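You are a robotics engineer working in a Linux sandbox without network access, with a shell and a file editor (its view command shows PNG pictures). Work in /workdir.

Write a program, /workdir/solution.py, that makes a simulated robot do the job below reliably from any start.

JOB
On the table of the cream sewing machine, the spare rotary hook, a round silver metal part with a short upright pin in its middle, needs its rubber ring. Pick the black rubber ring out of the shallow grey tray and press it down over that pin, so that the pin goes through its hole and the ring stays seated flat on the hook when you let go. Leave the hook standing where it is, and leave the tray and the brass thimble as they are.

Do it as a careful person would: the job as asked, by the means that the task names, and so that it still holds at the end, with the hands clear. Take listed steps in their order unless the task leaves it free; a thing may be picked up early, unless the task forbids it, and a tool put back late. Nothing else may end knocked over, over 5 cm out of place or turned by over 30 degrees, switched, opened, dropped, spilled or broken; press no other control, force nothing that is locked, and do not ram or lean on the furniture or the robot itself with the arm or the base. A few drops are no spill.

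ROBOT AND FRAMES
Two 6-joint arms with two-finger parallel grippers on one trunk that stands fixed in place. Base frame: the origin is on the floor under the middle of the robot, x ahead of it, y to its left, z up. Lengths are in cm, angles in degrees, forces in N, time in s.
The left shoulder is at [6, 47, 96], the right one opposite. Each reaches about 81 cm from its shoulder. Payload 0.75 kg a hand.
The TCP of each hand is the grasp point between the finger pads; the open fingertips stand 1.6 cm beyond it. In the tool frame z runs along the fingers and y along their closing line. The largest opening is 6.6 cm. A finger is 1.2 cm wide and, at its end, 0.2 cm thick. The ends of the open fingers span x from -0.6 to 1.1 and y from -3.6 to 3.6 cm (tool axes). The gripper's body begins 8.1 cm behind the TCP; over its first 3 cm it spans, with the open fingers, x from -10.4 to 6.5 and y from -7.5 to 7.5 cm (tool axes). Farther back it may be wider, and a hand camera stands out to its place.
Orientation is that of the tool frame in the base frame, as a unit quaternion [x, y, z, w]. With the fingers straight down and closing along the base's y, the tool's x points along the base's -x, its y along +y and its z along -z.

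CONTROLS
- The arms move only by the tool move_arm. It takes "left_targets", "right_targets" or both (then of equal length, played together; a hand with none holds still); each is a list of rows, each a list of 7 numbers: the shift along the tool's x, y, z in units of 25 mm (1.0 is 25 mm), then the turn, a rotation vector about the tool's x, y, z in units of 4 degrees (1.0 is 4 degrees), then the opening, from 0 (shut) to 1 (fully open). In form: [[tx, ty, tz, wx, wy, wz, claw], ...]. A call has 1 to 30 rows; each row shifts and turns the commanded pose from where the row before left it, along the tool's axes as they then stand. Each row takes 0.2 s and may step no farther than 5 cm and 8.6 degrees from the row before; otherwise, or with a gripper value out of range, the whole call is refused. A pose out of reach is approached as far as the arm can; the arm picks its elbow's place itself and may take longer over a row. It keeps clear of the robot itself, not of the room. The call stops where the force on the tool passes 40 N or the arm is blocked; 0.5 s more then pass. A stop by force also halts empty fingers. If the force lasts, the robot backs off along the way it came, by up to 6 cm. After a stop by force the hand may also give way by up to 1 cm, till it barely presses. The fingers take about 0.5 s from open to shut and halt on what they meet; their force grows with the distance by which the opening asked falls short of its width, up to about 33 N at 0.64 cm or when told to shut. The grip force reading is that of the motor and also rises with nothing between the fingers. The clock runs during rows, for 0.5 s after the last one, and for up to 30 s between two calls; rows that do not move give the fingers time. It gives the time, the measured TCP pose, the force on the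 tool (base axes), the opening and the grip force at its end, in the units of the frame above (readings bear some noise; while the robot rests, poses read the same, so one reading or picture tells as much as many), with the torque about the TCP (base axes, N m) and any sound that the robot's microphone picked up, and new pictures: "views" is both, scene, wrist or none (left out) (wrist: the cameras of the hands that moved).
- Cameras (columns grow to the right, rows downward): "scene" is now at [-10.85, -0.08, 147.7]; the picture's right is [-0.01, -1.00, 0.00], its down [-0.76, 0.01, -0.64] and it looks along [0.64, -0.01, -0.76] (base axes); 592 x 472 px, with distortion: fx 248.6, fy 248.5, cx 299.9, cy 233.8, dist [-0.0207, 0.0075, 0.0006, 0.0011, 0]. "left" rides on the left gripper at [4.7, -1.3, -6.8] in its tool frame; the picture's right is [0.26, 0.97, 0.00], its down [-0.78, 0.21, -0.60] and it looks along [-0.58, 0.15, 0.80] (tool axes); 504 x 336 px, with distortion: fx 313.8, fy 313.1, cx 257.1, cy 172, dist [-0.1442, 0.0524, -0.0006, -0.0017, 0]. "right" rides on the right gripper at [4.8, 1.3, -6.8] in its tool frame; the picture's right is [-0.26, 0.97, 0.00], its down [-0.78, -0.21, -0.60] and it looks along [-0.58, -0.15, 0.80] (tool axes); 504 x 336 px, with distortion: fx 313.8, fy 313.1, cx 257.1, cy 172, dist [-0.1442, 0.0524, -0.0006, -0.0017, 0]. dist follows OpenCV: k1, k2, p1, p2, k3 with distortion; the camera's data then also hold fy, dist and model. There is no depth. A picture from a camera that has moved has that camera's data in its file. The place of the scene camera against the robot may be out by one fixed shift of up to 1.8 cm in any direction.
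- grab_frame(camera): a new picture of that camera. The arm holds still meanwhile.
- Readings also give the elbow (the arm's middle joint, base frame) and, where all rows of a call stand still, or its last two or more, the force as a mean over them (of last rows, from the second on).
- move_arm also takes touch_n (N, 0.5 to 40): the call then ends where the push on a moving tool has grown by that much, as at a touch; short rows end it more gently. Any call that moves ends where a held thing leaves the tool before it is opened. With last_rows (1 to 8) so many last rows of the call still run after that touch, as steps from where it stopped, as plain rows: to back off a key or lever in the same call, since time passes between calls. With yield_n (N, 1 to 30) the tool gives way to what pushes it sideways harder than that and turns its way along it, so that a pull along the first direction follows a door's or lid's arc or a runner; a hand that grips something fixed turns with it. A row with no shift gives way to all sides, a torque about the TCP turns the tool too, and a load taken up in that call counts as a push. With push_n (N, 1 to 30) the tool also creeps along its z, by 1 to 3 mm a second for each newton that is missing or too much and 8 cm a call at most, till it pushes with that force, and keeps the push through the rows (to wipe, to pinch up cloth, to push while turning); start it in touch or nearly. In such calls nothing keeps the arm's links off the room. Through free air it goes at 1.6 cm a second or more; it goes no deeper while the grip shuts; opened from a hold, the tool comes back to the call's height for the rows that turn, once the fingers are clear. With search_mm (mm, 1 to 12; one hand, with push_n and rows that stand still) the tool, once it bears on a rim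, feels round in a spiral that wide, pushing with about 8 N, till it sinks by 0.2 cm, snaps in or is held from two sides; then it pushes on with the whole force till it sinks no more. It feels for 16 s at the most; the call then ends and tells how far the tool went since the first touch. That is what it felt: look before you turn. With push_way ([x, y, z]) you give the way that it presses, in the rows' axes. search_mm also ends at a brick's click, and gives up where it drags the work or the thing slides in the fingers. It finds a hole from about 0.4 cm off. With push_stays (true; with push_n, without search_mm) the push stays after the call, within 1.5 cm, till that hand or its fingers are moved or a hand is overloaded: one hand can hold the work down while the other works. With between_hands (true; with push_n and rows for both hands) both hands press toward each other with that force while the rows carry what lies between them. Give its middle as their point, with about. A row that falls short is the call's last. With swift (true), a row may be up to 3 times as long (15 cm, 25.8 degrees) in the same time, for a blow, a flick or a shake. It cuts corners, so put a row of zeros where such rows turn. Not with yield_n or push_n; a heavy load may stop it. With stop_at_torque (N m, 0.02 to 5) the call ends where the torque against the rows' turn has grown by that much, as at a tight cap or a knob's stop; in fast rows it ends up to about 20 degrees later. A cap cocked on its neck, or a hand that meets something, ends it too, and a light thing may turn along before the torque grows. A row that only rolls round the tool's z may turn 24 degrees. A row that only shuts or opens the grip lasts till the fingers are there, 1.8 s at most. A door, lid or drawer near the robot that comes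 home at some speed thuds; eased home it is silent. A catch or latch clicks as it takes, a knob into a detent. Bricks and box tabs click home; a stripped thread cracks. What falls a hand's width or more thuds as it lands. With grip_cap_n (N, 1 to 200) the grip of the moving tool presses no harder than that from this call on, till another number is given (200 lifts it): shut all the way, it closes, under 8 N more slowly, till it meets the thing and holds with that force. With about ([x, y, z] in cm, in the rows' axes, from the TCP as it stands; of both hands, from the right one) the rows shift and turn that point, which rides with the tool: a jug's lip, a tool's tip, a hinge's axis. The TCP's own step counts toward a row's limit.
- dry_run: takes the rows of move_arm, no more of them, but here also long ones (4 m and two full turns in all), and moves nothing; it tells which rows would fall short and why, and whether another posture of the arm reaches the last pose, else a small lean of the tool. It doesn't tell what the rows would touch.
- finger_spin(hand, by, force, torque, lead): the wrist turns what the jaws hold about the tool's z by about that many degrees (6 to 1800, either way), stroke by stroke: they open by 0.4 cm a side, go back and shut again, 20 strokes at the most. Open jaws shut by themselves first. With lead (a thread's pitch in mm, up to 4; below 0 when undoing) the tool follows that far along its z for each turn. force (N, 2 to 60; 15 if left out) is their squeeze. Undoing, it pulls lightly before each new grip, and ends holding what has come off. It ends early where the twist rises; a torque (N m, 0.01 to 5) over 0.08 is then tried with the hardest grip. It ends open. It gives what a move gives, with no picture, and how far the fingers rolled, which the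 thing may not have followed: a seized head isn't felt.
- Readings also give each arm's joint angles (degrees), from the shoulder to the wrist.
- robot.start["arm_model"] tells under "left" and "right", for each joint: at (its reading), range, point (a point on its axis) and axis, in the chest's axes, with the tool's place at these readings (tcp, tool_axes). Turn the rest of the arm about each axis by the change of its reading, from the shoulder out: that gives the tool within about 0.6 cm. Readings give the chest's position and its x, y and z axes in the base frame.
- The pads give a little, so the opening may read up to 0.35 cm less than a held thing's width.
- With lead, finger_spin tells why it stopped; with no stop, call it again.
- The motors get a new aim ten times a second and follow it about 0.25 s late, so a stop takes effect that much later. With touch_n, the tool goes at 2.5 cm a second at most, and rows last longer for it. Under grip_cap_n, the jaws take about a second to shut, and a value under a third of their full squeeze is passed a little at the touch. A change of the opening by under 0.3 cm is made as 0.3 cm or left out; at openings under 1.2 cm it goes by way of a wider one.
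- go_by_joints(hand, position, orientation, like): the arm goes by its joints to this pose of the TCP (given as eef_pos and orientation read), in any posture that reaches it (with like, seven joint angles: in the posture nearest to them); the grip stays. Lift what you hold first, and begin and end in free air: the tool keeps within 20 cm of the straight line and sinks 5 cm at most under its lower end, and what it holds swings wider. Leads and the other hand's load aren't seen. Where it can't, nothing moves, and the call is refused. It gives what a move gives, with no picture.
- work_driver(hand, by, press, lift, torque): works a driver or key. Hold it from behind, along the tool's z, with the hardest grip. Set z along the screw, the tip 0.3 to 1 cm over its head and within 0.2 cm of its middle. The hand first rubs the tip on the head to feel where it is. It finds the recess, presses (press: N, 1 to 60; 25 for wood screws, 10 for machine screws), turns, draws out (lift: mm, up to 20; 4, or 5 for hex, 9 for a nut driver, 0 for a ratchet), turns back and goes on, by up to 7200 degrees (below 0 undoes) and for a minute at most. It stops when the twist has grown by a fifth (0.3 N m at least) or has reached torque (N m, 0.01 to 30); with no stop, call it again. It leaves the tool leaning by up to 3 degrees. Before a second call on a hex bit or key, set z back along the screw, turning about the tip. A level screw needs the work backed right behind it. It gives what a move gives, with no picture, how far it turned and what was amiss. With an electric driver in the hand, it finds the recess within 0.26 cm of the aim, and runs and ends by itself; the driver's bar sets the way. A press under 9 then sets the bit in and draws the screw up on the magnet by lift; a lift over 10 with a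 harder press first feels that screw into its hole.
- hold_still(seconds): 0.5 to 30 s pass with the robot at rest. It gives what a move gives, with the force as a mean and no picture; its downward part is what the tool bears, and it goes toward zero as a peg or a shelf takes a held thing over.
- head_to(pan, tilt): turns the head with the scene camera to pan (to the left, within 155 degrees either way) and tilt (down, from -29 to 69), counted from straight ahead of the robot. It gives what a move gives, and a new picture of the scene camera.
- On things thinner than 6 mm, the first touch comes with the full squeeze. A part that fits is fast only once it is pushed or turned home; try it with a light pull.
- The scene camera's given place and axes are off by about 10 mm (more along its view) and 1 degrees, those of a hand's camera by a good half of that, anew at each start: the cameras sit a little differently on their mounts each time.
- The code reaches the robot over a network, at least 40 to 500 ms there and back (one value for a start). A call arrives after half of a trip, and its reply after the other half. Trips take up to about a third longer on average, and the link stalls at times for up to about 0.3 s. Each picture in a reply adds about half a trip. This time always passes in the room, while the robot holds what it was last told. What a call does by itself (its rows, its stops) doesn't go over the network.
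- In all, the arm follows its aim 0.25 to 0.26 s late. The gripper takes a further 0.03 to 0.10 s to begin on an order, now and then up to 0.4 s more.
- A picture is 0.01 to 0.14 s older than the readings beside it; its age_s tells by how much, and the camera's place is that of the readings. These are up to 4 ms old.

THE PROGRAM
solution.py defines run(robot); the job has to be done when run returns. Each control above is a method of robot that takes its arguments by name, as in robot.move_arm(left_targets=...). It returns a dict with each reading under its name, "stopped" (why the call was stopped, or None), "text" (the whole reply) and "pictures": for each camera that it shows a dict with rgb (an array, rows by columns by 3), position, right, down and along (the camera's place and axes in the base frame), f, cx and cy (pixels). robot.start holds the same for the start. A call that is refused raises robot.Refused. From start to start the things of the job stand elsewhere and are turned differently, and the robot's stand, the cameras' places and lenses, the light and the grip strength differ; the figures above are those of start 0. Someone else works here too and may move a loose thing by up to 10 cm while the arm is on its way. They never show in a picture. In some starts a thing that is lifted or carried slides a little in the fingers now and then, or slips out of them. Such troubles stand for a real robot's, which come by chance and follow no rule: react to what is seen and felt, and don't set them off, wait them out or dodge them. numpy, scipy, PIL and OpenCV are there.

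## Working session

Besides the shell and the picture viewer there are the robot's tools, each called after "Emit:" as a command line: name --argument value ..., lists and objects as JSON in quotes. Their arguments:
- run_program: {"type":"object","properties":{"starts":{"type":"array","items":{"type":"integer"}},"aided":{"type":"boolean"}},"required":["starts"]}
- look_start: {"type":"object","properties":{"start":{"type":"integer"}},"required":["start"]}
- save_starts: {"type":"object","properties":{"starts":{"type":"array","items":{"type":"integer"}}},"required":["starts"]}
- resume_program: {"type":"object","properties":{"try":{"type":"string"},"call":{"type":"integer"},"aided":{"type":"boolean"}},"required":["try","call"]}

Start 0 reads:
time_s: 0.0
left_eef_pos: [35.31, 3.52, 102.37]
left_orientation: [0.0, 1.0, 0.007, -0.003]
left_contact_force: [-0.3, 0.1, -0.4]
left_wrist_torque: [0.03, 0.04, 0.03]
left_gripper_width: 6.6
left_gripper_force: 0.1
left_joint angles: [56.1, 39.0, 0.0, 38.0, 0.0, 103.9, 56.0]
left_elbow: [19.11, 27.5, 115.61]
right_eef_pos: [38.82, -34.23, 101.16]
right_orientation: [-0.001, 1.0, -0.002, -0.004]
right_contact_force: [0.5, 0.0, -0.1]
right_wrist_torque: [-0.02, 0.0, -0.03]
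right_gripper_width: 6.6
right_gripper_force: 0.0
right_joint angles: [21.3, -0.3, 0.0, 99.7, 0.0, 81.1, 21.1]
right_elbow: [11.38, -44.91, 126.0]
chest position: [-0.0, 0.01, 96.01]
chest axes: [[1.0, 0.0, 0.0], [0.0, 1.0, 0.0], [0.0, 0.0, 1.0]]
head pan, tilt: [-0.4, 49.9]
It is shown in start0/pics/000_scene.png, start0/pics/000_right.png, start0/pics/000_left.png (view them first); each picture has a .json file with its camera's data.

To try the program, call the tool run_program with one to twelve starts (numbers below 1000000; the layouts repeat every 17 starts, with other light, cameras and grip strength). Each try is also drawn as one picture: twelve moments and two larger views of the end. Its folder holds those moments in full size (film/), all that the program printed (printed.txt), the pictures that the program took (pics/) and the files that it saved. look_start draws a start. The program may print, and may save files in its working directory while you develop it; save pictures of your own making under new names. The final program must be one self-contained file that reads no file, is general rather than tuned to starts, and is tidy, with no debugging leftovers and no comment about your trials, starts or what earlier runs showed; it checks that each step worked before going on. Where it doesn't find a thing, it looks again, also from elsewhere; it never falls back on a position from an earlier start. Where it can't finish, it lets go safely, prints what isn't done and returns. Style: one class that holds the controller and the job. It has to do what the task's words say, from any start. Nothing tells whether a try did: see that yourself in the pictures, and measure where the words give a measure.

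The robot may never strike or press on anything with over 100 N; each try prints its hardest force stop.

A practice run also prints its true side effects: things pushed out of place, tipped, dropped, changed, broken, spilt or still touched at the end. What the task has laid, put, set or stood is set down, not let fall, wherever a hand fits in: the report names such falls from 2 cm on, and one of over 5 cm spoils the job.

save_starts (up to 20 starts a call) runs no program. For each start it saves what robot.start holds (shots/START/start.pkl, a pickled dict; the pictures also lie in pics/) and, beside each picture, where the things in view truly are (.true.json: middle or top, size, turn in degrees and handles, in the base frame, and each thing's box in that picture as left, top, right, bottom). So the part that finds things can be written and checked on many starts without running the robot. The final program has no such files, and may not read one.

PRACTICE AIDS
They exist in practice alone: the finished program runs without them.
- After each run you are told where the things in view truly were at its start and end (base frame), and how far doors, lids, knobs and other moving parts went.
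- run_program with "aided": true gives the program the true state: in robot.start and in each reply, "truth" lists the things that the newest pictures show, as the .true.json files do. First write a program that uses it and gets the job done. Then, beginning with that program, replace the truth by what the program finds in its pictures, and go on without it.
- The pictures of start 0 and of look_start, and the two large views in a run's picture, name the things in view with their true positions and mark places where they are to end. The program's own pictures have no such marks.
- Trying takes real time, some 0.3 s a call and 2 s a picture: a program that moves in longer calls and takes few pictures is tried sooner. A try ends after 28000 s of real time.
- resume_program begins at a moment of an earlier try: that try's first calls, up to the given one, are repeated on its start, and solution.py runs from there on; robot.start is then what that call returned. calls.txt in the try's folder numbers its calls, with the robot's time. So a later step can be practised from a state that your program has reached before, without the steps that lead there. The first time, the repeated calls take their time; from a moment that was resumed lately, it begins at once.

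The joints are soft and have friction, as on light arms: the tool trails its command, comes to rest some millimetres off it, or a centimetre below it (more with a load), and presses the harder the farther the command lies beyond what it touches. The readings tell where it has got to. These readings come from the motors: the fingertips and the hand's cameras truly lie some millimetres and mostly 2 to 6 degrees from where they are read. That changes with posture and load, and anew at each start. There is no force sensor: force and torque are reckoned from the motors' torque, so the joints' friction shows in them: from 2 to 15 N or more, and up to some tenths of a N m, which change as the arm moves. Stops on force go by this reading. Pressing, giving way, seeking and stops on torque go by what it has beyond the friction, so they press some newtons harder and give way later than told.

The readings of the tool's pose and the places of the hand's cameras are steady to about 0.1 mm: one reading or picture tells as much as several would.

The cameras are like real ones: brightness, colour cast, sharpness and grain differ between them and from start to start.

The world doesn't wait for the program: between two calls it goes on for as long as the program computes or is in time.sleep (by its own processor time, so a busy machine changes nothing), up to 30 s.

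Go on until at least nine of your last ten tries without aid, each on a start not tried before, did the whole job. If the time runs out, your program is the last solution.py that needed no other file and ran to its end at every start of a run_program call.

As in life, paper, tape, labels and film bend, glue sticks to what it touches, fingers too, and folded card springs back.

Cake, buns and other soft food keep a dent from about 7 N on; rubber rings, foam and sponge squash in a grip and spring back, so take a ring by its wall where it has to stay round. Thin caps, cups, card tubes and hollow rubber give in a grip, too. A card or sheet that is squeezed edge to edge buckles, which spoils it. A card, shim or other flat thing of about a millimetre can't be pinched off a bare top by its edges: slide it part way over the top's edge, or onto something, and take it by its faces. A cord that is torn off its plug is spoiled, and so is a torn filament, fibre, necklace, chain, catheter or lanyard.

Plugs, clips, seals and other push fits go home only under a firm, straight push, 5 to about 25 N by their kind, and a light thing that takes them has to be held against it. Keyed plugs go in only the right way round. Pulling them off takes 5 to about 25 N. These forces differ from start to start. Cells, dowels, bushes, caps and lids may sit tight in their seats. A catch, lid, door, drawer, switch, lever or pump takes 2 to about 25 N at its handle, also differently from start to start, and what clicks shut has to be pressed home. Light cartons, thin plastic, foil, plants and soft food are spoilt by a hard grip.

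```bash
cd /workdir && ls -laR . | head -50 && cat start0/pics/*.json; nproc; python3 -V; python3 -c "import cv2, scipy, numpy; print(cv2.__version__, scipy.__version__, numpy.__version__)"
```

```text
.:
total 16
drwxr-xr-x  4 agent agent 4096 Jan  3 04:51 .
drwxr-xr-x 22 root  root  4096 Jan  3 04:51 ..
drwxr-xr-x  2 agent agent 4096 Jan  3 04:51 pics
drwxr-xr-x  3 agent agent 4096 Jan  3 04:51 start0

./pics:
total 8
drwxr-xr-x 2 agent agent 4096 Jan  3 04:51 .
drwxr-xr-x 4 agent agent 4096 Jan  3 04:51 ..

./start0:
total 12
drwxr-xr-x 3 agent agent 4096 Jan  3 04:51 .
drwxr-xr-x 4 agent agent 4096 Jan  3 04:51 ..
drwxr-xr-x 2 agent agent 4096 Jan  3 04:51 pics

./start0/pics:
total 860
drwxr-xr-x 2 agent agent   4096 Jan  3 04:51 .
drwxr-xr-x 3 agent agent   4096 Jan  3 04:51 ..
-rw-r--r-- 1 agent agent    274 Jan  1  1970 000_left.json
-rw-r--r-- 1 agent agent 201387 Jan  1  1970 000_left.png
-rw-r--r-- 1 agent agent    277 Jan  1  1970 000_right.json
-rw-r--r-- 1 agent agent 231051 Jan  1  1970 000_right.png
-rw-r--r-- 1 agent agent    271 Jan  1  1970 000_scene.json
-rw-r--r-- 1 agent agent 421394 Jan  1  1970 000_scene.png
{"position": [30.49, 2.26, 109.05], "right": [-0.2567, 0.9663, 0.0147], "down": [0.7803, 0.1983, 0.5931], "along": [0.5702, 0.1636, -0.805], "f": 313.8, "cx": 257.1, "cy": 172.0, "fy": 313.1, "dist": [-0.1442, 0.0524, -0.0006, -0.0017, 0], "model": "radial", "age_s": 0.065}{"position": [34.2, -32.98, 107.97], "right": [0.2536, 0.9673, -0.0053], "down": [0.7815, -0.2016, 0.5905], "along": [0.5701, -0.1539, -0.8071], "f": 313.8, "cx": 257.1, "cy": 172.0, "fy": 313.1, "dist": [-0.1442, 0.0524, -0.0006, -0.0017, 0], "model": "radial", "age_s": 0.07}{"position": [-10.85, -0.08, 147.7], "right": [-0.0078, -1.0, 0.0], "down": [-0.7645, 0.0059, -0.6446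], "along": [0.6446, -0.005, -0.7645], "f": 248.6, "cx": 299.9, "cy": 233.8, "fy": 248.5, "dist": [-0.0207, 0.0075, 0.0006, 0.0011, 0], "model": "radial", "age_s": 0.076}2
Python 3.13.15
4.12.0 1.16.1 2.3.5
```

View /workdir/start0/pics/000_scene.png

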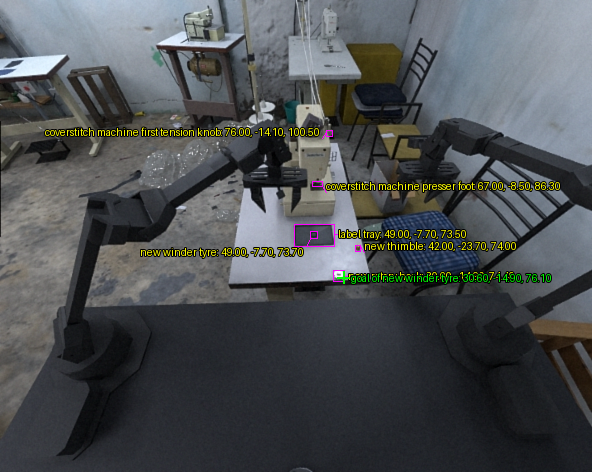

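View /workdir/start0/pics/000_right.png

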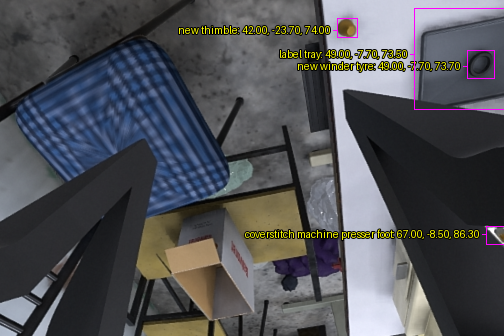

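View /workdir/start0/pics/000_left.png

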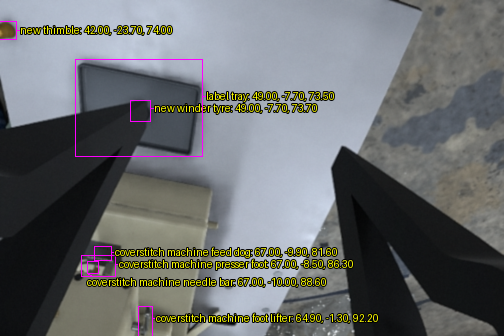

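Emit:
save_starts --starts '[0,1,2,3,4,5,6,7,8,9,10,11,12,13,14,15,16]'

```text
shots/0: start.pkl, pics/000_scene.true.json, pics/000_right.true.json, pics/000_left.true.json
shots/1: start.pkl, pics/000_scene.true.json, pics/000_right.true.json, pics/000_left.true.json
shots/2: start.pkl, pics/000_scene.true.json, pics/000_right.true.json, pics/000_left.true.json
shots/3: start.pkl, pics/000_scene.true.json, pics/000_right.true.json, pics/000_left.true.json
shots/4: start.pkl, pics/000_scene.true.json, pics/000_right.true.json, pics/000_left.true.json
shots/5: start.pkl, pics/000_scene.true.json, pics/000_right.true.json, pics/000_left.true.json
shots/6: start.pkl, pics/000_scene.true.json, pics/000_right.true.json, pics/000_left.true.json
shots/7: start.pkl, pics/000_scene.true.json, pics/000_right.true.json, pics/000_left.true.json
shots/8: start.pkl, pics/000_scene.true.json, pics/000_right.true.json, pics/000_left.true.json
shots/9: start.pkl, pics/000_scene.true.json, pics/000_right.true.json, pics/000_left.true.json
shots/10: start.pkl, pics/000_scene.true.json, pics/000_right.true.json, pics/000_left.true.json
shots/11: start.pkl, pics/000_scene.true.json, pics/000_right.true.json, pics/000_left.true.json
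shots/12: start.pkl, pics/000_scene.true.json, pics/000_right.true.json, pics/000_left.true.json
shots/13: start.pkl, pics/000_scene.true.json, pics/000_right.true.json, pics/000_left.true.json
shots/14: start.pkl, pics/000_scene.true.json, pics/000_right.true.json, pics/000_left.true.json
shots/15: start.pkl, pics/000_scene.true.json, pics/000_right.true.json, pics/000_left.true.json
shots/16: start.pkl, pics/000_scene.true.json, pics/000_right.true.json, pics/000_left.true.json
```

```bash
cd /workdir && ls shots/0 shots/0/pics; cat shots/0/pics/000_scene.true.json; echo; python3 -c "
import pickle
d=pickle.load(open('shots/0/start.pkl','rb'))
for k,v in d.items():
    if k=='pictures':
        for c,p in v.items(): print(c,{a:(b if a!='rgb' else b.shape) for a,b in p.items()})
    else: print(k,':',v)
"
```

```text
shots/0:
pics
start.pkl

shots/0/pics:
000_left.json
000_left.png
000_left.true.json
000_right.json
000_right.png
000_right.true.json
000_scene.json
000_scene.png
000_scene.true.json
{"time_s": 0.0, "things": [{"name": "new winder tyre", "centre": [49.0, -7.7, 73.7], "size": [3.5, 3.5, 0.8], "yaw": -90.0, "tilt": 0, "foot_top_z": [73.3, 74.1], "box": [310, 231, 317, 238]}, {"name": "new rotary hook", "centre": [30.6, -14.9, 74.4], "size": [3.4, 3.4, 2.8], "yaw": -157.0, "tilt": 0, "foot_top_z": [73.0, 75.8], "box": [333, 270, 344, 281]}, {"name": "new thimble", "centre": [42.0, -23.7, 74.0], "size": [1.8, 1.8, 2.1], "yaw": -90.0, "tilt": 0, "foot_top_z": [73.0, 75.1], "box": [355, 245, 360, 251]}, {"name": "coverstitch machine foot lifter", "centre": [64.9, -1.3, 92.2], "handles": [[62.1, -1.0, 92.7]], "moves": "turns", "axis": [0.0, 1.0, 0.0], "pivot": [67.0, -1.6, 91.9], "now": 70.0, "shut_open": [0.0, 70.0]}, {"name": "label tray", "centre": [49.0, -7.7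, 73.5], "size": [10.0, 15.0, 1.0], "yaw": 0.0, "tilt": 0, "foot_top_z": [73.0, 74.0], "box": [294, 224, 334, 246]}, {"name": "coverstitch machine needle bar", "centre": [67.0, -10.0, 88.6], "moves": "slides", "axis": [0.0, 0.0, -1.0], "now": 0.0, "shut_open": [0.0, 2.4]}, {"name": "coverstitch machine presser foot", "centre": [67.0, -8.5, 86.3], "moves": "slides", "axis": [0.0, 0.0, 1.0], "now": 1.2, "shut_open": [0.0, 1.2], "box": [312, 181, 322, 186]}, {"name": "coverstitch machine feed dog", "centre": [67.0, -9.9, 81.6], "moves": "slides", "axis": [0.0, 1.0, 0.0], "now": 0.0, "shut_open": [-0.6, 0.6]}, {"name": "coverstitch machine first tension knob", "centre": [76.0, -14.1, 100.5], "handles": [[76.0, -14.8, 100.5]], "moves": "turns", "axis": [0.0, 1.0, 0.0], "pivot": [76.0, -13.0, 100.5], "now": 90.0, "shut_open": [0.0, 180.0], "box": [326, 130, 332, 136]}]}
stopped : None
text : time_s: 0.0
left_eef_pos: [35.31, 3.52, 102.37]
left_orientation: [0.0, 1.0, 0.007, -0.003]
left_contact_force: [-0.3, 0.1, -0.4]
left_wrist_torque: [0.03, 0.04, 0.03]
left_gripper_width: 6.6
left_gripper_force: 0.1
left_joint angles: [56.1, 39.0, 0.0, 38.0, 0.0, 103.9, 56.0]
left_elbow: [19.11, 27.5, 115.61]
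right_eef_pos: [38.82, -34.23, 101.16]
right_orientation: [-0.001, 1.0, -0.002, -0.004]
right_contact_force: [0.5, 0.0, -0.1]
right_wrist_torque: [-0.02, 0.0, -0.03]
right_gripper_width: 6.6
right_gripper_force: 0.0
right_joint angles: [21.3, -0.3, 0.0, 99.7, 0.0, 81.1, 21.1]
right_elbow: [11.38, -44.91, 126.0]
chest position: [-0.0, 0.01, 96.01]
chest axes: [[1.0, 0.0, 0.0], [0.0, 1.0, 0.0], [0.0, 0.0, 1.0]]
head pan, tilt: [-0.4, 49.9]
time_s : 0.0
left_eef_pos : [35.31, 3.52, 102.37]
left_orientation : [0.0, 1.0, 0.007, -0.003]
left_contact_force : [-0.3, 0.1, -0.4]
left_wrist_torque : [0.03, 0.04, 0.03]
left_gripper_width : 6.6
left_gripper_force : 0.1
left_joint angles : [56.1, 39.0, 0.0, 38.0, 0.0, 103.9, 56.0]
left_elbow : [19.11, 27.5, 115.61]
right_eef_pos : [38.82, -34.23, 101.16]
right_orientation : [-0.001, 1.0, -0.002, -0.004]
right_contact_force : [0.5, 0.0, -0.1]
right_wrist_torque : [-0.02, 0.0, -0.03]
right_gripper_width : 6.6
right_gripper_force : 0.0
right_joint angles : [21.3, -0.3, 0.0, 99.7, 0.0, 81.1, 21.1]
right_elbow : [11.38, -44.91, 126.0]
chest position : [-0.0, 0.01, 96.01]
chest axes : [[1.0, 0.0, 0.0], [0.0, 1.0, 0.0], [0.0, 0.0, 1.0]]
head pan, tilt : [-0.4, 49.9]
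scene {'position': array([-1.085e+01, -8.000e-02,  1.477e+02]), 'right': array([-0.0078, -1.    ,  0.    ]), 'down': array([-0.7645,  0.0059, -0.6446]), 'along': array([ 0.6446, -0.005 , -0.7645]), 'f': 248.6, 'cx': 299.9, 'cy': 233.8, 'fy': 248.5, 'dist': array([-0.0207,  0.0075,  0.0006,  0.0011,  0.    ]), 'model': 'radial', 'age_s': 0.076, 'rgb': (472, 592, 3)}
right {'position': array([ 34.2 , -32.98, 107.97]), 'right': array([ 0.2536,  0.9673, -0.0053]), 'down': array([ 0.7815, -0.2016,  0.5905]), 'along': array([ 0.5701, -0.1539, -0.8071]), 'f': 313.8, 'cx': 257.1, 'cy': 172.0, 'fy': 313.1, 'dist': array([-0.1442,  0.0524, -0.0006, -0.0017,  0.    ]), 'model': 'radial', 'age_s': 0.07, 'rgb': (336, 504, 3)}
left {'position': array([ 30.49,   2.26, 109.05]), 'right': array([-0.2567,  0.9663,  0.0147]), 'down': array([0.7803, 0.1983, 0.5931]), 'along': array([ 0.5702,  0.1636, -0.805 ]), 'f': 313.8, 'cx': 257.1, 'cy': 172.0, 'fy': 313.1, 'dist': array([-0.1442,  0.0524, -0.0006, -0.0017,  0.    ]), 'model': 'radial', 'age_s': 0.065, 'rgb': (336, 504, 3)}
arm_model : {'left': {'at': [56.06, 38.99, 0.0, 37.98, -0.04, 103.92, 56.01], 'range': [[-175.0, 175.0], [-104.0, 70.0], [0.0, 0.0], [2.0, 178.0], [-175.0, 175.0], [-105.0, 126.0], [-175.0, 175.0]], 'point': [[6.0, 47.0, -4.8], [6.0, 47.0, 0.0], [6.0, 47.0, 0.0], [19.13, 27.5, 19.57], [30.01, 11.34, 24.08], [35.45, 3.25, 26.33], [35.36, 3.39, 15.86]], 'axis': [[0.0, 0.0, -1.0], [0.8296, 0.5584, 0.0], [0.0, 0.0, 0.0], [0.8296, 0.5584, 0.0], [-0.544, 0.8082, -0.2254], [0.8295, 0.5585, 0.0006], [0.0082, -0.0133, 0.9999]], 'slides': [False, False, False, False, False, False, False], 'tcp': [35.29, 3.52, 6.36], 'tool_axes': [[-1.0, -0.0002, 0.0074], [-0.0001, 0.9999, 0.0133], [-0.0074, 0.0133, -0.9999]]}, 'right': {'at':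 [21.27, -0.29, 0.0, 99.69, 0.02, 81.13, 21.11], 'range': [[-175.0, 175.0], [-104.0, 70.0], [0.0, 0.0], [2.0, 178.0], [-175.0, 175.0], [-105.0, 126.0], [-175.0, 175.0]], 'point': [[6.0, -47.0, -4.81], [6.0, -47.0, 0.0], [6.0, -47.0, 0.0], [11.41, -44.9, 30.03], [29.79, -37.74, 26.76], [38.99, -34.16, 25.13], [38.89, -34.19, 14.66]], 'axis': [[0.0, 0.0, 1.0], [-0.3628, 0.9319, 0.0], [0.0, 0.0, 0.0], [-0.3628, 0.9319, 0.0], [0.9194, 0.3579, -0.1633], [-0.3627, 0.9319, 0.0004], [-0.0088, -0.003, -1.0]], 'slides': [False, False, False, False, False, False, False], 'tcp': [38.82, -34.22, 5.16], 'tool_axes': [[-1.0, -0.002, 0.008], [-0.002, 1.0, -0.003], [-0.008, -0.003, -1.0]]}}
```

```bash
cd /workdir && cat > summ.py <<'E'
import pickle,json,sys,os
for s in sorted(int(x) for x in os.listdir('shots')):
    d=pickle.load(open(f'shots/{s}/start.pkl','rb'))
    th={}
    for c in ('scene','left','right'):
        for t in json.load(open(f'shots/{s}/pics/000_{c}.true.json'))['things']: th.setdefault(t['name'],t)
    def g(n):
        for k in th:
            if n in k: t=th[k]; return f"{t['centre']} {t.get('size')} {t.get('yaw')}"
    print(s,'ring',g('tyre'),'| hook',g('hook'),'| thim',g('thimble'),'| tray',g('tray'), '| dog', g('feed dog'))
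    print('    L',d['left_eef_pos'],d['left_orientation'],'R',d['right_eef_pos'],d['right_orientation'],d['head pan, tilt'],d['chest position'],d['pictures']['scene']['position'],d['pictures']['scene']['f'],d['pictures']['left']['f'],[k for k in th if 'coverstitch' not in k and not any(n in k for n in('tyre','hook','thimble','tray'))])
E
python3 summ.py
python3 -c "
from PIL import Image
for k,ss in enumerate([range(0,6),range(6,12),range(12,17)]):
    W=Image.new('RGB',(592*3,472*2))
    for i,s in enumerate(ss): W.paste(Image.open(f'shots/{s}/pics/000_scene.png'),(592*(i%3),472*(i//3)))
    W.save(f'/tmp/m{k}.png')
"
```

```text
0 ring [49.0, -7.7, 73.7] [3.5, 3.5, 0.8] -90.0 | hook [30.6, -14.9, 74.4] [3.4, 3.4, 2.8] -157.0 | thim [42.0, -23.7, 74.0] [1.8, 1.8, 2.1] -90.0 | tray [49.0, -7.7, 73.5] [10.0, 15.0, 1.0] 0.0 | dog [67.0, -9.9, 81.6] None None
    L [35.31, 3.52, 102.37] [0.0, 1.0, 0.007, -0.003] R [38.82, -34.23, 101.16] [-0.001, 1.0, -0.002, -0.004] [-0.4, 49.9] [-0.0, 0.01, 96.01] [-1.085e+01 -8.000e-02  1.477e+02] 248.6 313.8 []
1 ring [39.0, 5.0, 73.7] [3.5, 3.5, 0.8] -90.0 | hook [28.5, 17.0, 74.4] [3.4, 3.4, 2.8] 95.0 | thim [32.0, -11.0, 74.0] [1.8, 1.8, 2.1] -90.0 | tray [39.0, 5.0, 73.5] [10.0, 15.0, 1.0] 0.0 | dog None
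    L [44.04, 36.43, 105.99] [0.001, 1.0, 0.001, -0.006] R [28.85, -2.8, 101.86] [0.0, 1.0, -0.006, -0.004] [18.4, 65.2] [0.0, -0.01, 96.0] [-13.65   2.35 145.37] 285.9 313.8 []
2 ring [49.0, 11.4, 73.7] [3.5, 3.5, 0.8] -90.0 | hook [39.7, 20.7, 74.4] [3.4, 3.4, 2.8] -158.0 | thim [42.0, -4.6, 74.0] [1.8, 1.8, 2.1] -90.0 | tray [49.0, 11.4, 73.5] [10.0, 15.0, 1.0] 0.0 | dog [67.0, -9.9, 81.6] None None
    L [38.29, 43.29, 97.93] [0.001, 1.0, 0.002, -0.006] R [35.37, 1.2, 96.66] [-0.001, 1.0, -0.007, -0.004] [28.1, 48.1] [0.0, 0.01, 95.99] [-11.81   4.75 148.  ] 246.3 313.8 []
3 ring [44.0, 3.3, 73.7] [3.5, 3.5, 0.8] -90.0 | hook [31.2, 14.8, 74.4] [3.4, 3.4, 2.8] -137.0 | thim [37.0, -12.7, 74.0] [1.8, 1.8, 2.1] -90.0 | tray [44.0, 3.3, 73.5] [10.0, 15.0, 1.0] 0.0 | dog None
    L [45.08, 28.36, 97.79] [0.001, 1.0, 0.003, -0.007] R [28.82, -3.29, 106.16] [0.0, 1.0, -0.006, -0.003] [-9.1, 54.6] [0.01, 0.02, 96.0] [-11.65  -1.44 146.92] 307.5 313.8 []
4 ring [49.0, 5.6, 73.7] [3.5, 3.5, 0.8] -90.0 | hook [37.4, 14.9, 74.4] [3.4, 3.4, 2.8] -119.0 | thim [42.0, -10.4, 74.0] [1.8, 1.8, 2.1] -90.0 | tray [49.0, 5.6, 73.5] [10.0, 15.0, 1.0] 0.0 | dog None
    L [45.75, 34.58, 101.6] [0.001, 1.0, 0.003, -0.006] R [28.56, -5.15, 105.96] [-0.001, 1.0, -0.006, -0.004] [15.1, 55.3] [0.01, -0.01, 96.0] [-11.94   2.37 146.81] 237.8 313.8 []
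5 ring [49.0, 9.3, 73.7] [3.5, 3.5, 0.8] -90.0 | hook [31.3, -1.1, 74.4] [3.4, 3.4, 2.8] 51.0 | thim [42.0, -6.7, 74.0] [1.8, 1.8, 2.1] -90.0 | tray [49.0, 9.3, 73.5] [10.0, 15.0, 1.0] 0.0 | dog [67.0, -14.9, 81.6] None None
    L [39.43, 26.81, 106.88] [0.0, 1.0, 0.004, -0.006] R [34.29, -8.71, 99.04] [0.0, 1.0, -0.006, -0.004] [-17.1, 48.4] [-0.0, -0.02, 95.99] [-11.1   -2.95 147.96] 299.0 313.8 []
6 ring [46.8, 0.0, 73.7] [3.5, 3.5, 0.8] -90.0 | hook [36.7, 4.3, 74.4] [3.4, 3.4, 2.8] -95.0 | thim [39.8, -16.0, 74.0] [1.8, 1.8, 2.1] -90.0 | tray [46.8, 0.0, 73.5] [10.0, 15.0, 1.0] 0.0 | dog None
    L [31.54, 16.19, 106.44] [0.001, 1.0, 0.005, -0.004] R [33.81, -10.53, 100.66] [0.0, 1.0, -0.006, -0.003] [-13.5, 48.9] [0.01, -0.0, 95.99] [-11.    -2.32 147.87] 283.3 313.8 []
7 ring [49.0, 20.8, 73.7] [3.5, 3.5, 0.8] -90.0 | hook [33.7, 19.7, 74.4] [3.4, 3.4, 2.8] 155.0 | thim [42.0, 4.8, 74.0] [1.8, 1.8, 2.1] -90.0 | tray [49.0, 20.8, 73.5] [10.0, 15.0, 1.0] 0.0 | dog None
    L [33.19, 47.19, 101.37] [-0.001, 1.0, 0.001, -0.004] R [28.8, 2.27, 94.09] [-0.001, 1.0, -0.008, -0.004] [22.6, 61.7] [0.01, -0.0, 95.99] [-13.28   3.09 145.85] 280.9 313.8 []
8 ring [49.0, 4.8, 73.7] [3.5, 3.5, 0.8] -90.0 | hook [37.9, 15.5, 74.4] [3.4, 3.4, 2.8] 124.0 | thim [42.0, -11.2, 74.0] [1.8, 1.8, 2.1] -90.0 | tray [49.0, 4.8, 73.5] [10.0, 15.0, 1.0] 0.0 | dog [67.0, -14.9, 81.6] None None
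    L [40.38, 35.18, 99.57] [0.001, 1.0, 0.002, -0.007] R [34.87, -5.84, 98.29] [0.0, 1.0, -0.007, -0.005] [3.9, 60.5] [-0.0, 0.01, 95.99] [-12.49   0.57 146.02] 302.5 313.8 []
9 ring [49.2, 0.0, 73.7] [3.5, 3.5, 0.8] -90.0 | hook [39.6, 11.3, 74.4] [3.4, 3.4, 2.8] -172.0 | thim [42.2, -16.0, 74.0] [1.8, 1.8, 2.1] -90.0 | tray [49.2, 0.0, 73.5] [10.0, 15.0, 1.0] 0.0 | dog None
    L [35.36, 22.29, 96.95] [0.001, 1.0, 0.003, -0.004] R [33.87, -10.29, 103.69] [-0.001, 1.0, -0.006, -0.003] [-11.6, 63.8] [-0.01, 0.01, 95.99] [-13.18  -1.54 145.57] 292.3 313.8 []
10 ring [54.0, -7.4, 73.7] [3.5, 3.5, 0.8] -90.0 | hook [36.1, 0.2, 74.4] [3.4, 3.4, 2.8] -141.0 | thim [47.0, -23.4, 74.0] [1.8, 1.8, 2.1] -90.0 | tray [54.0, -7.4, 73.5] [10.0, 15.0, 1.0] 0.0 | dog [72.0, -9.9, 81.6] None None
    L [32.21, 14.59, 102.5] [0.001, 1.0, 0.005, -0.005] R [39.66, -25.77, 96.58] [0.0, 1.0, -0.003, -0.004] [11.5, 58.7] [0.01, 0.0, 95.99] [-12.34   1.7  146.29] 278.1 313.8 []
11 ring [50.9, 5.0, 73.7] [3.5, 3.5, 0.8] -90.0 | hook [42.5, 2.7, 74.4] [3.4, 3.4, 2.8] -159.0 | thim [43.9, -11.0, 74.0] [1.8, 1.8, 2.1] -90.0 | tray [50.9, 5.0, 73.5] [10.0, 15.0, 1.0] 0.0 | dog None
    L [44.33, 24.97, 97.84] [0.001, 1.0, 0.004, -0.005] R [32.44, -14.29, 106.58] [-0.001, 1.0, -0.003, -0.003] [-0.1, 50.1] [-0.01, 0.0, 96.0] [-1.0880e+01 -2.0000e-02  1.4767e+02] 312.2 313.8 []
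12 ring [53.0, -5.0, 73.7] [3.5, 3.5, 0.8] -90.0 | hook [31.5, -2.9, 74.4] [3.4, 3.4, 2.8] -100.0 | thim [46.0, -21.0, 74.0] [1.8, 1.8, 2.1] -90.0 | tray [53.0, -5.0, 73.5] [10.0, 15.0, 1.0] 0.0 | dog [67.0, -14.9, 81.6] None None
    L [32.42, 14.17, 101.43] [0.001, 1.0, 0.006, -0.004] R [40.58, -27.38, 99.27] [0.0, 1.0, -0.003, -0.005] [-6.6, 59.4] [0.0, -0.0, 96.01] [-12.33  -0.96 146.18] 300.0 313.8 []
13 ring [54.0, 2.2, 73.7] [3.5, 3.5, 0.8] -90.0 | hook [36.0, -7.4, 74.4] [3.4, 3.4, 2.8] -24.0 | thim [47.0, -13.8, 74.0] [1.8, 1.8, 2.1] -90.0 | tray [54.0, 2.2, 73.5] [10.0, 15.0, 1.0] 0.0 | dog None
    L [33.24, 12.27, 100.94] [0.002, 1.0, 0.005, -0.004] R [36.77, -19.96, 103.79] [0.0, 1.0, -0.005, -0.005] [1.7, 45.9] [-0.0, 0.01, 96.01] [-10.34   0.31 148.4 ] 310.0 313.8 []
14 ring [49.0, -3.5, 73.7] [3.5, 3.5, 0.8] -90.0 | hook [39.9, -0.7, 74.4] [3.4, 3.4, 2.8] 24.0 | thim [42.0, -19.5, 74.0] [1.8, 1.8, 2.1] -90.0 | tray [49.0, -3.5, 73.5] [10.0, 15.0, 1.0] 0.0 | dog None
    L [32.29, 14.46, 103.77] [0.001, 1.0, 0.004, -0.004] R [31.68, -15.97, 103.09] [0.0, 1.0, -0.004, -0.003] [0.4, 63.5] [0.01, -0.01, 96.0] [-1.298e+01  6.000e-02  1.456e+02] 229.9 313.8 []
15 ring [44.0, 13.8, 73.7] [3.5, 3.5, 0.8] -90.0 | hook [30.4, 4.1, 74.4] [3.4, 3.4, 2.8] 80.0 | thim [37.0, -2.2, 74.0] [1.8, 1.8, 2.1] -90.0 | tray [44.0, 13.8, 73.5] [10.0, 15.0, 1.0] 0.0 | dog [62.0, -9.9, 81.6] None None
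    L [39.51, 31.89, 105.7] [0.0, 1.0, 0.002, -0.004] R [35.18, -3.4, 98.96] [-0.002, 1.0, -0.004, -0.004] [-6.8, 49.3] [0.02, -0.01, 96.0] [-10.84  -1.18 147.8 ] 248.2 313.8 []
16 ring [54.0, -5.2, 73.7] [3.5, 3.5, 0.8] -90.0 | hook [39.5, -11.5, 74.4] [3.4, 3.4, 2.8] 114.0 | thim [47.0, -21.2, 74.0] [1.8, 1.8, 2.1] -90.0 | tray [54.0, -5.2, 73.5] [10.0, 15.0, 1.0] 0.0 | dog [72.0, -9.9, 81.6] None None
    L [34.79, 6.35, 100.02] [0.001, 1.0, 0.007, -0.005] R [36.52, -20.29, 99.49] [0.0, 1.0, -0.005, -0.006] [-26.0, 46.5] [0.01, 0.01, 96.03] [-11.45  -4.52 148.29] 281.5 313.8 []
```

View /tmp/m0.png

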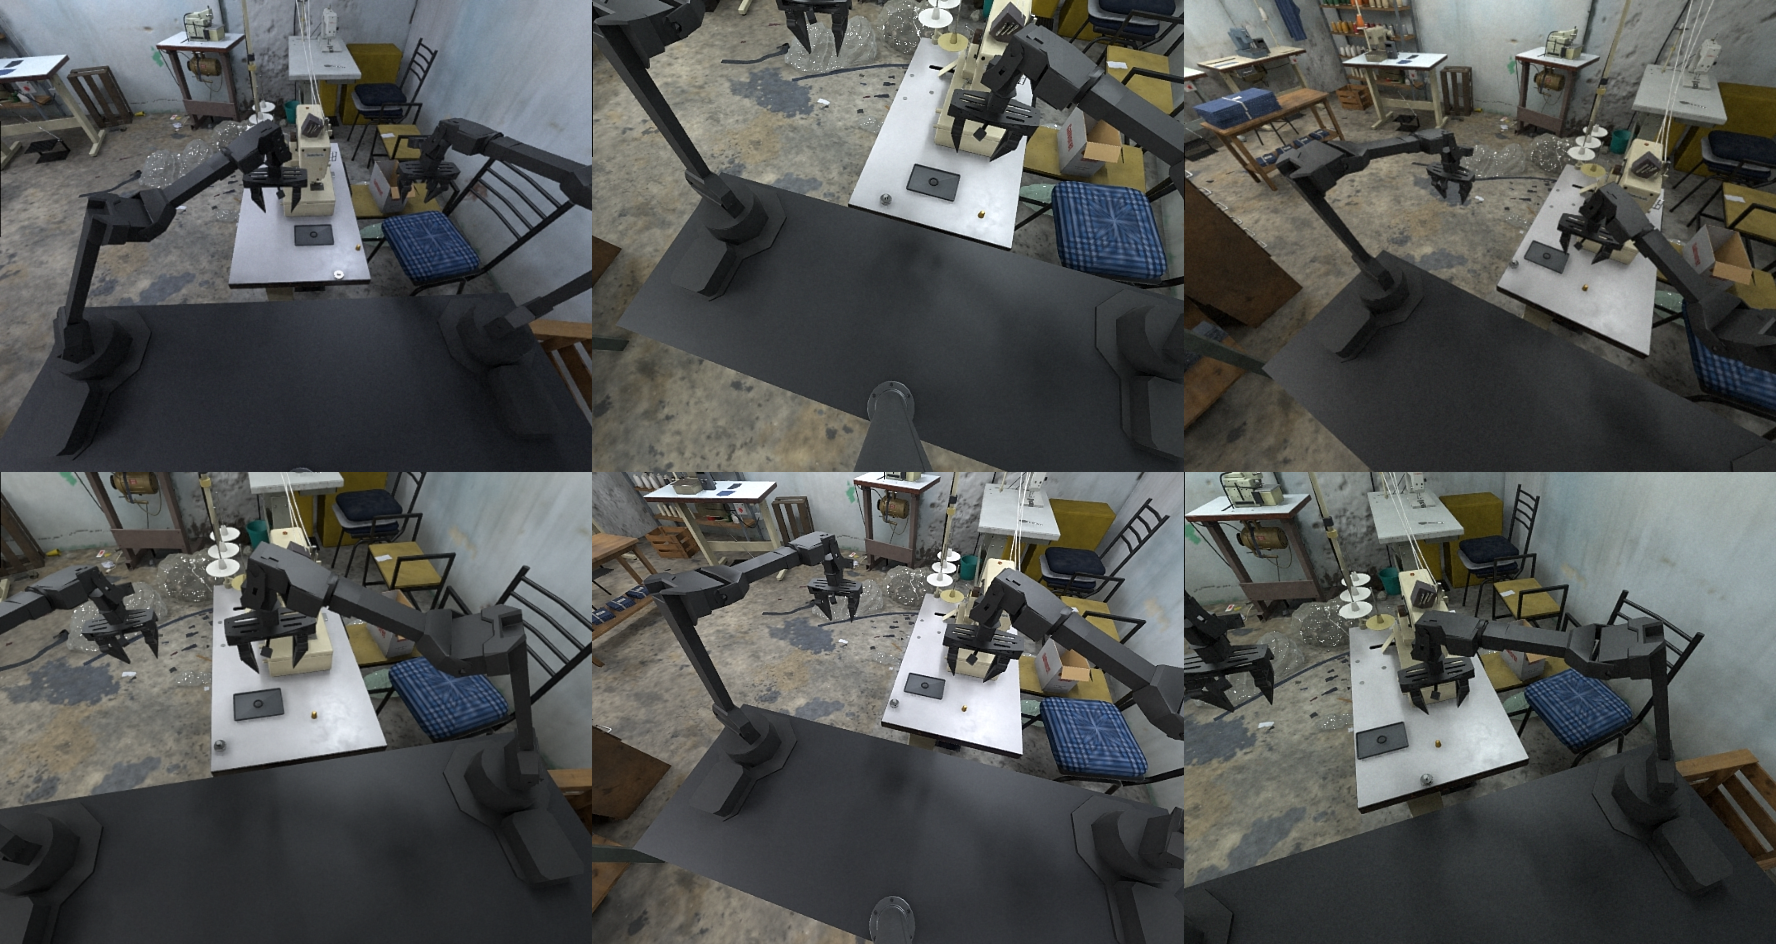

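View /tmp/m1.png

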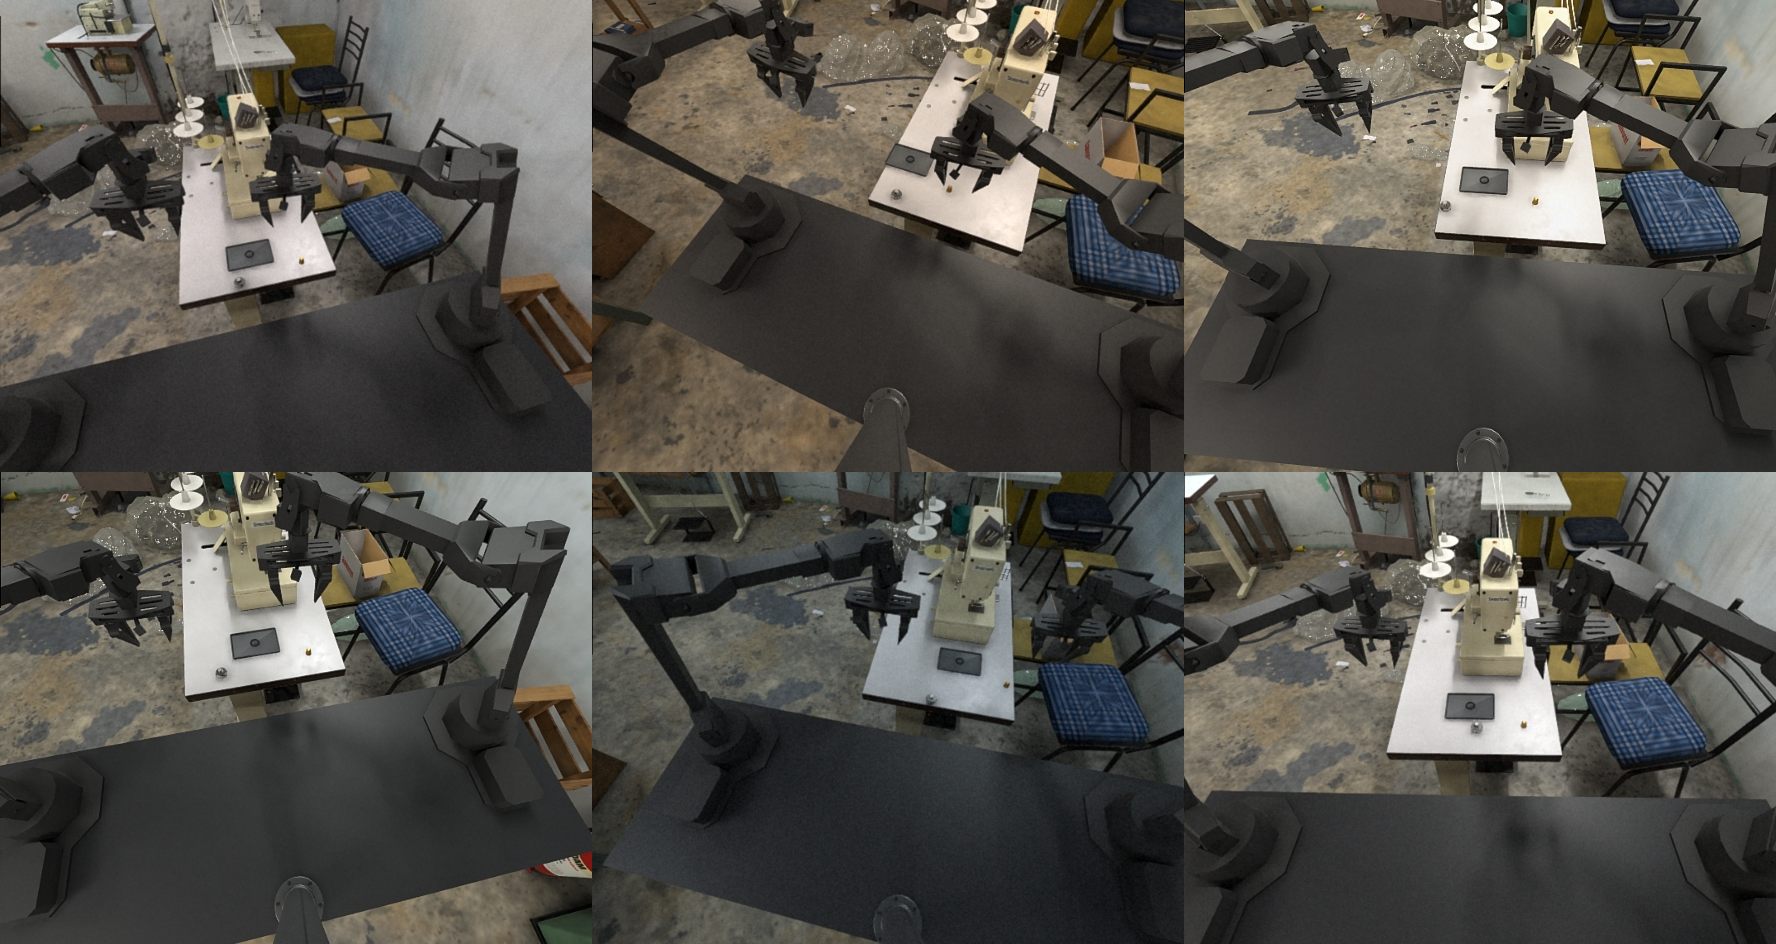

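View /tmp/m2.png

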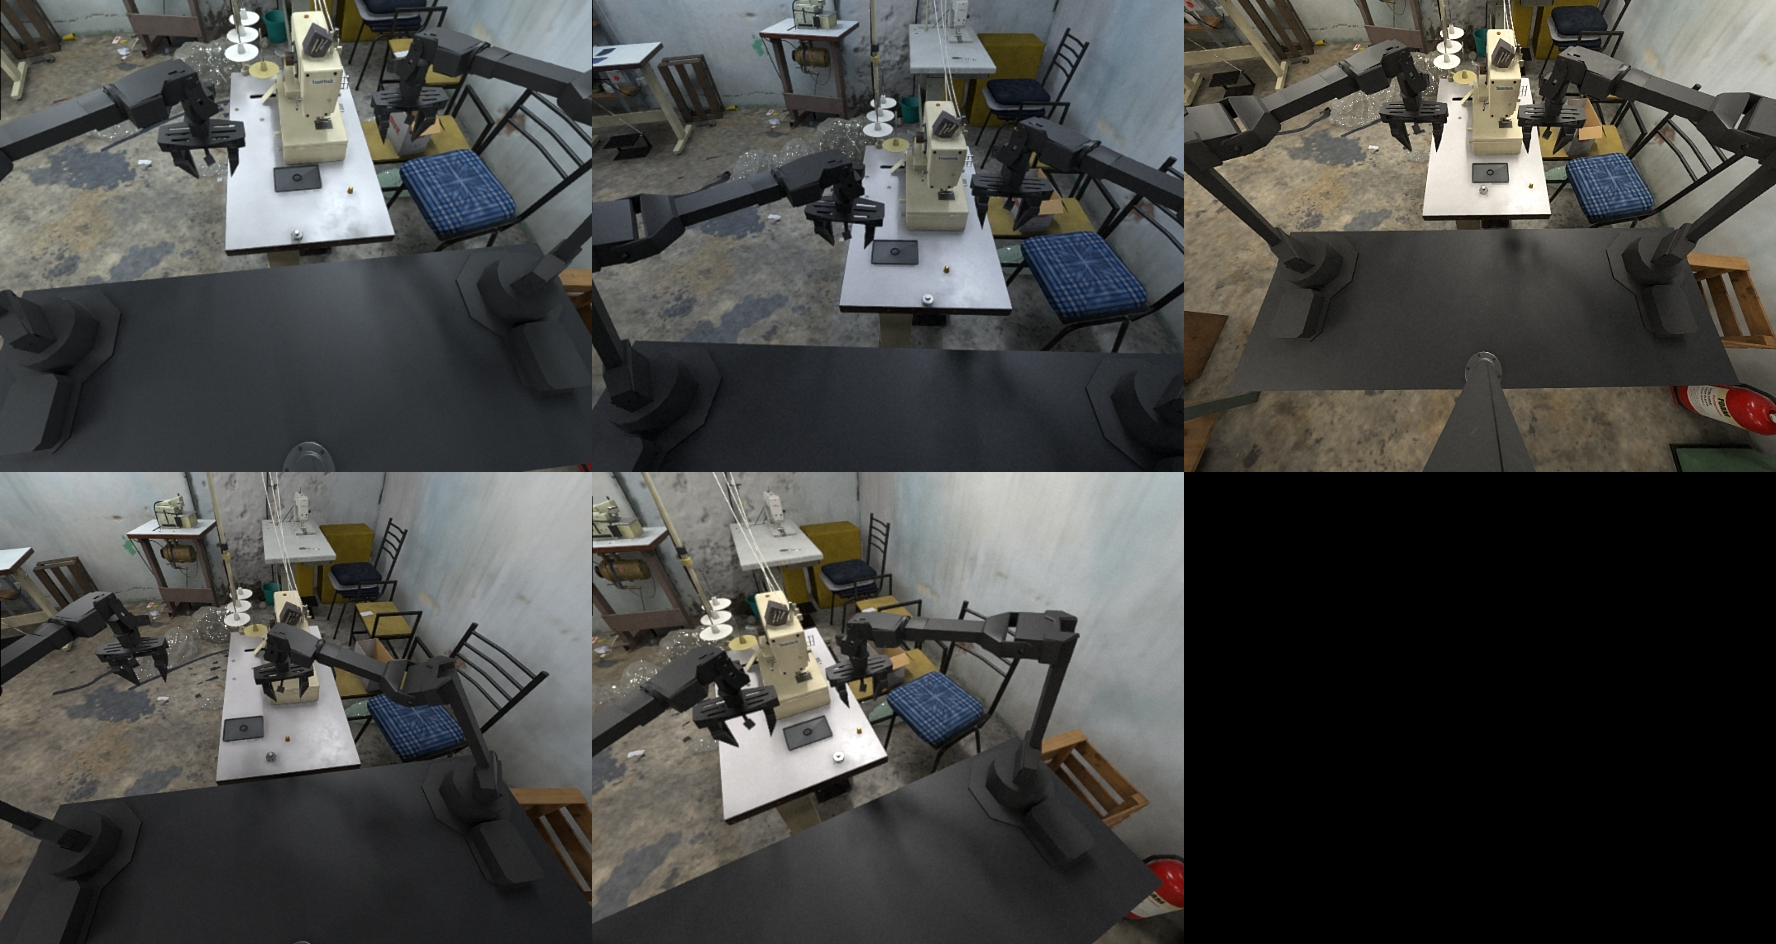

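```bash
mkdir -p /workdir/dev && cd /workdir && cat > dev/base.py <<'E'
import numpy as np, pickle
from scipy.spatial.transform import Rotation as Rot
np.set_printoptions(precision=2, suppress=True, linewidth=160)
DOWN = np.diag([-1.0, 1.0, -1.0])
def down(yaw=0, pitch=0, roll=0):
    return Rot.from_euler('z', yaw, degrees=True).as_matrix() @ DOWN @ Rot.from_euler('yx', [pitch, roll], degrees=True).as_matrix()
class Arm:
    def __init__(s, robot, side):
        s.r = robot; s.side = side; s.last = robot.start; s.log = []
        s.p, s.R = s.meas(); s.claw = s.last[side+'_gripper_width']/6.6
        s.claw=min(1,max(0,s.claw))
    def meas(s):
        return np.array(s.last[s.side+'_eef_pos']), Rot.from_quat(s.last[s.side+'_orientation']).as_matrix()
    def rows(s, p, R, claw, step=3.0, n=None):
        rv = Rot.from_matrix(s.R.T @ R).as_rotvec(degrees=True)
        n = n or int(max(1, np.ceil(np.linalg.norm(p-s.p)/step), np.ceil(np.linalg.norm(rv)/7)))
        out = []
        for i in range(n):
            Ri = s.R @ Rot.from_rotvec(rv*i/n, degrees=True).as_matrix()
            out.append([*map(float, Ri.T @ (p-s.p)/n/2.5), *map(float, rv/n/4), float(claw)])
        return out
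    def go(s, p=None, R=None, claw=None, step=3.0, n=None, still=0, tag='', **kw):
        p = s.p if p is None else np.array(p, float); R = s.R if R is None else R
        claw = s.claw if claw is None else claw
        rows = s.rows(p, R, claw, step, n) + [[0]*6+[claw]]*still
        s.last = s.r.move_arm(**{s.side+'_targets': rows}, **kw)
        s.p, s.R, s.claw = p, R, claw
        s.note(tag)
        return s.last
    def note(s, tag):
        mp, mR = s.meas(); L = s.last
        print(tag, 't', L['time_s'], 'cmd', s.p, 'meas-cmd', mp-s.p, 'rot', Rot.from_matrix(mR @ s.R.T).as_rotvec(degrees=True), 'F', L[s.side+'_contact_force'], 'w', L[s.side+'_gripper_width'], L[s.side+'_gripper_force'], 'stop', L['stopped'])
        s.log.append((tag, s.p, s.R, dict(L)))
    def save(s, name='log.pkl'):
        pickle.dump(s.log, open(name, 'wb'))
def truth(rep, name):
    t = rep.get('truth')
    if isinstance(t, dict): t = t.get('things', t)
    for x in t or []:
        if name in x['name']: return x
E
cat > dev/e1.py <<'E'
def run(robot):
    print(robot.start['truth'])
    ring = np.array(truth(robot.start, 'tyre')['centre']); hook = np.array(truth(robot.start, 'hook')['centre'])
    a = Arm(robot, 'right' if hook[1]+ring[1] < 0 else 'left')
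    r=a.go([hook[0]-6, hook[1], 88], down(), views='wrist', tag='h88')
    print(r['text'])
    a.go(tag='still')
    a.go(tag='still')
    a.go([hook[0]-3, hook[1], 82], down(), views='both', tag='h82')
    a.go([hook[0]-1, hook[1], 79.5], down(), views='wrist', tag='h79')
    a.go([hook[0]-1, hook[1], 79.5], down(), claw=0.4, still=2, views='wrist', tag='h79')
    a.go([hook[0]-1, hook[1], 80], down(), claw=0, still=2, views='wrist', tag='h79')
    a.go([ring[0]-6, ring[1], 83], down(), claw=1, views='wrist', tag='r83')
    a.go([ring[0]-2, ring[1], 78], down(), views='both', tag='r78')
    a.save()
E
cat dev/base.py dev/e1.py > solution.py
```

```text
(no output)
```

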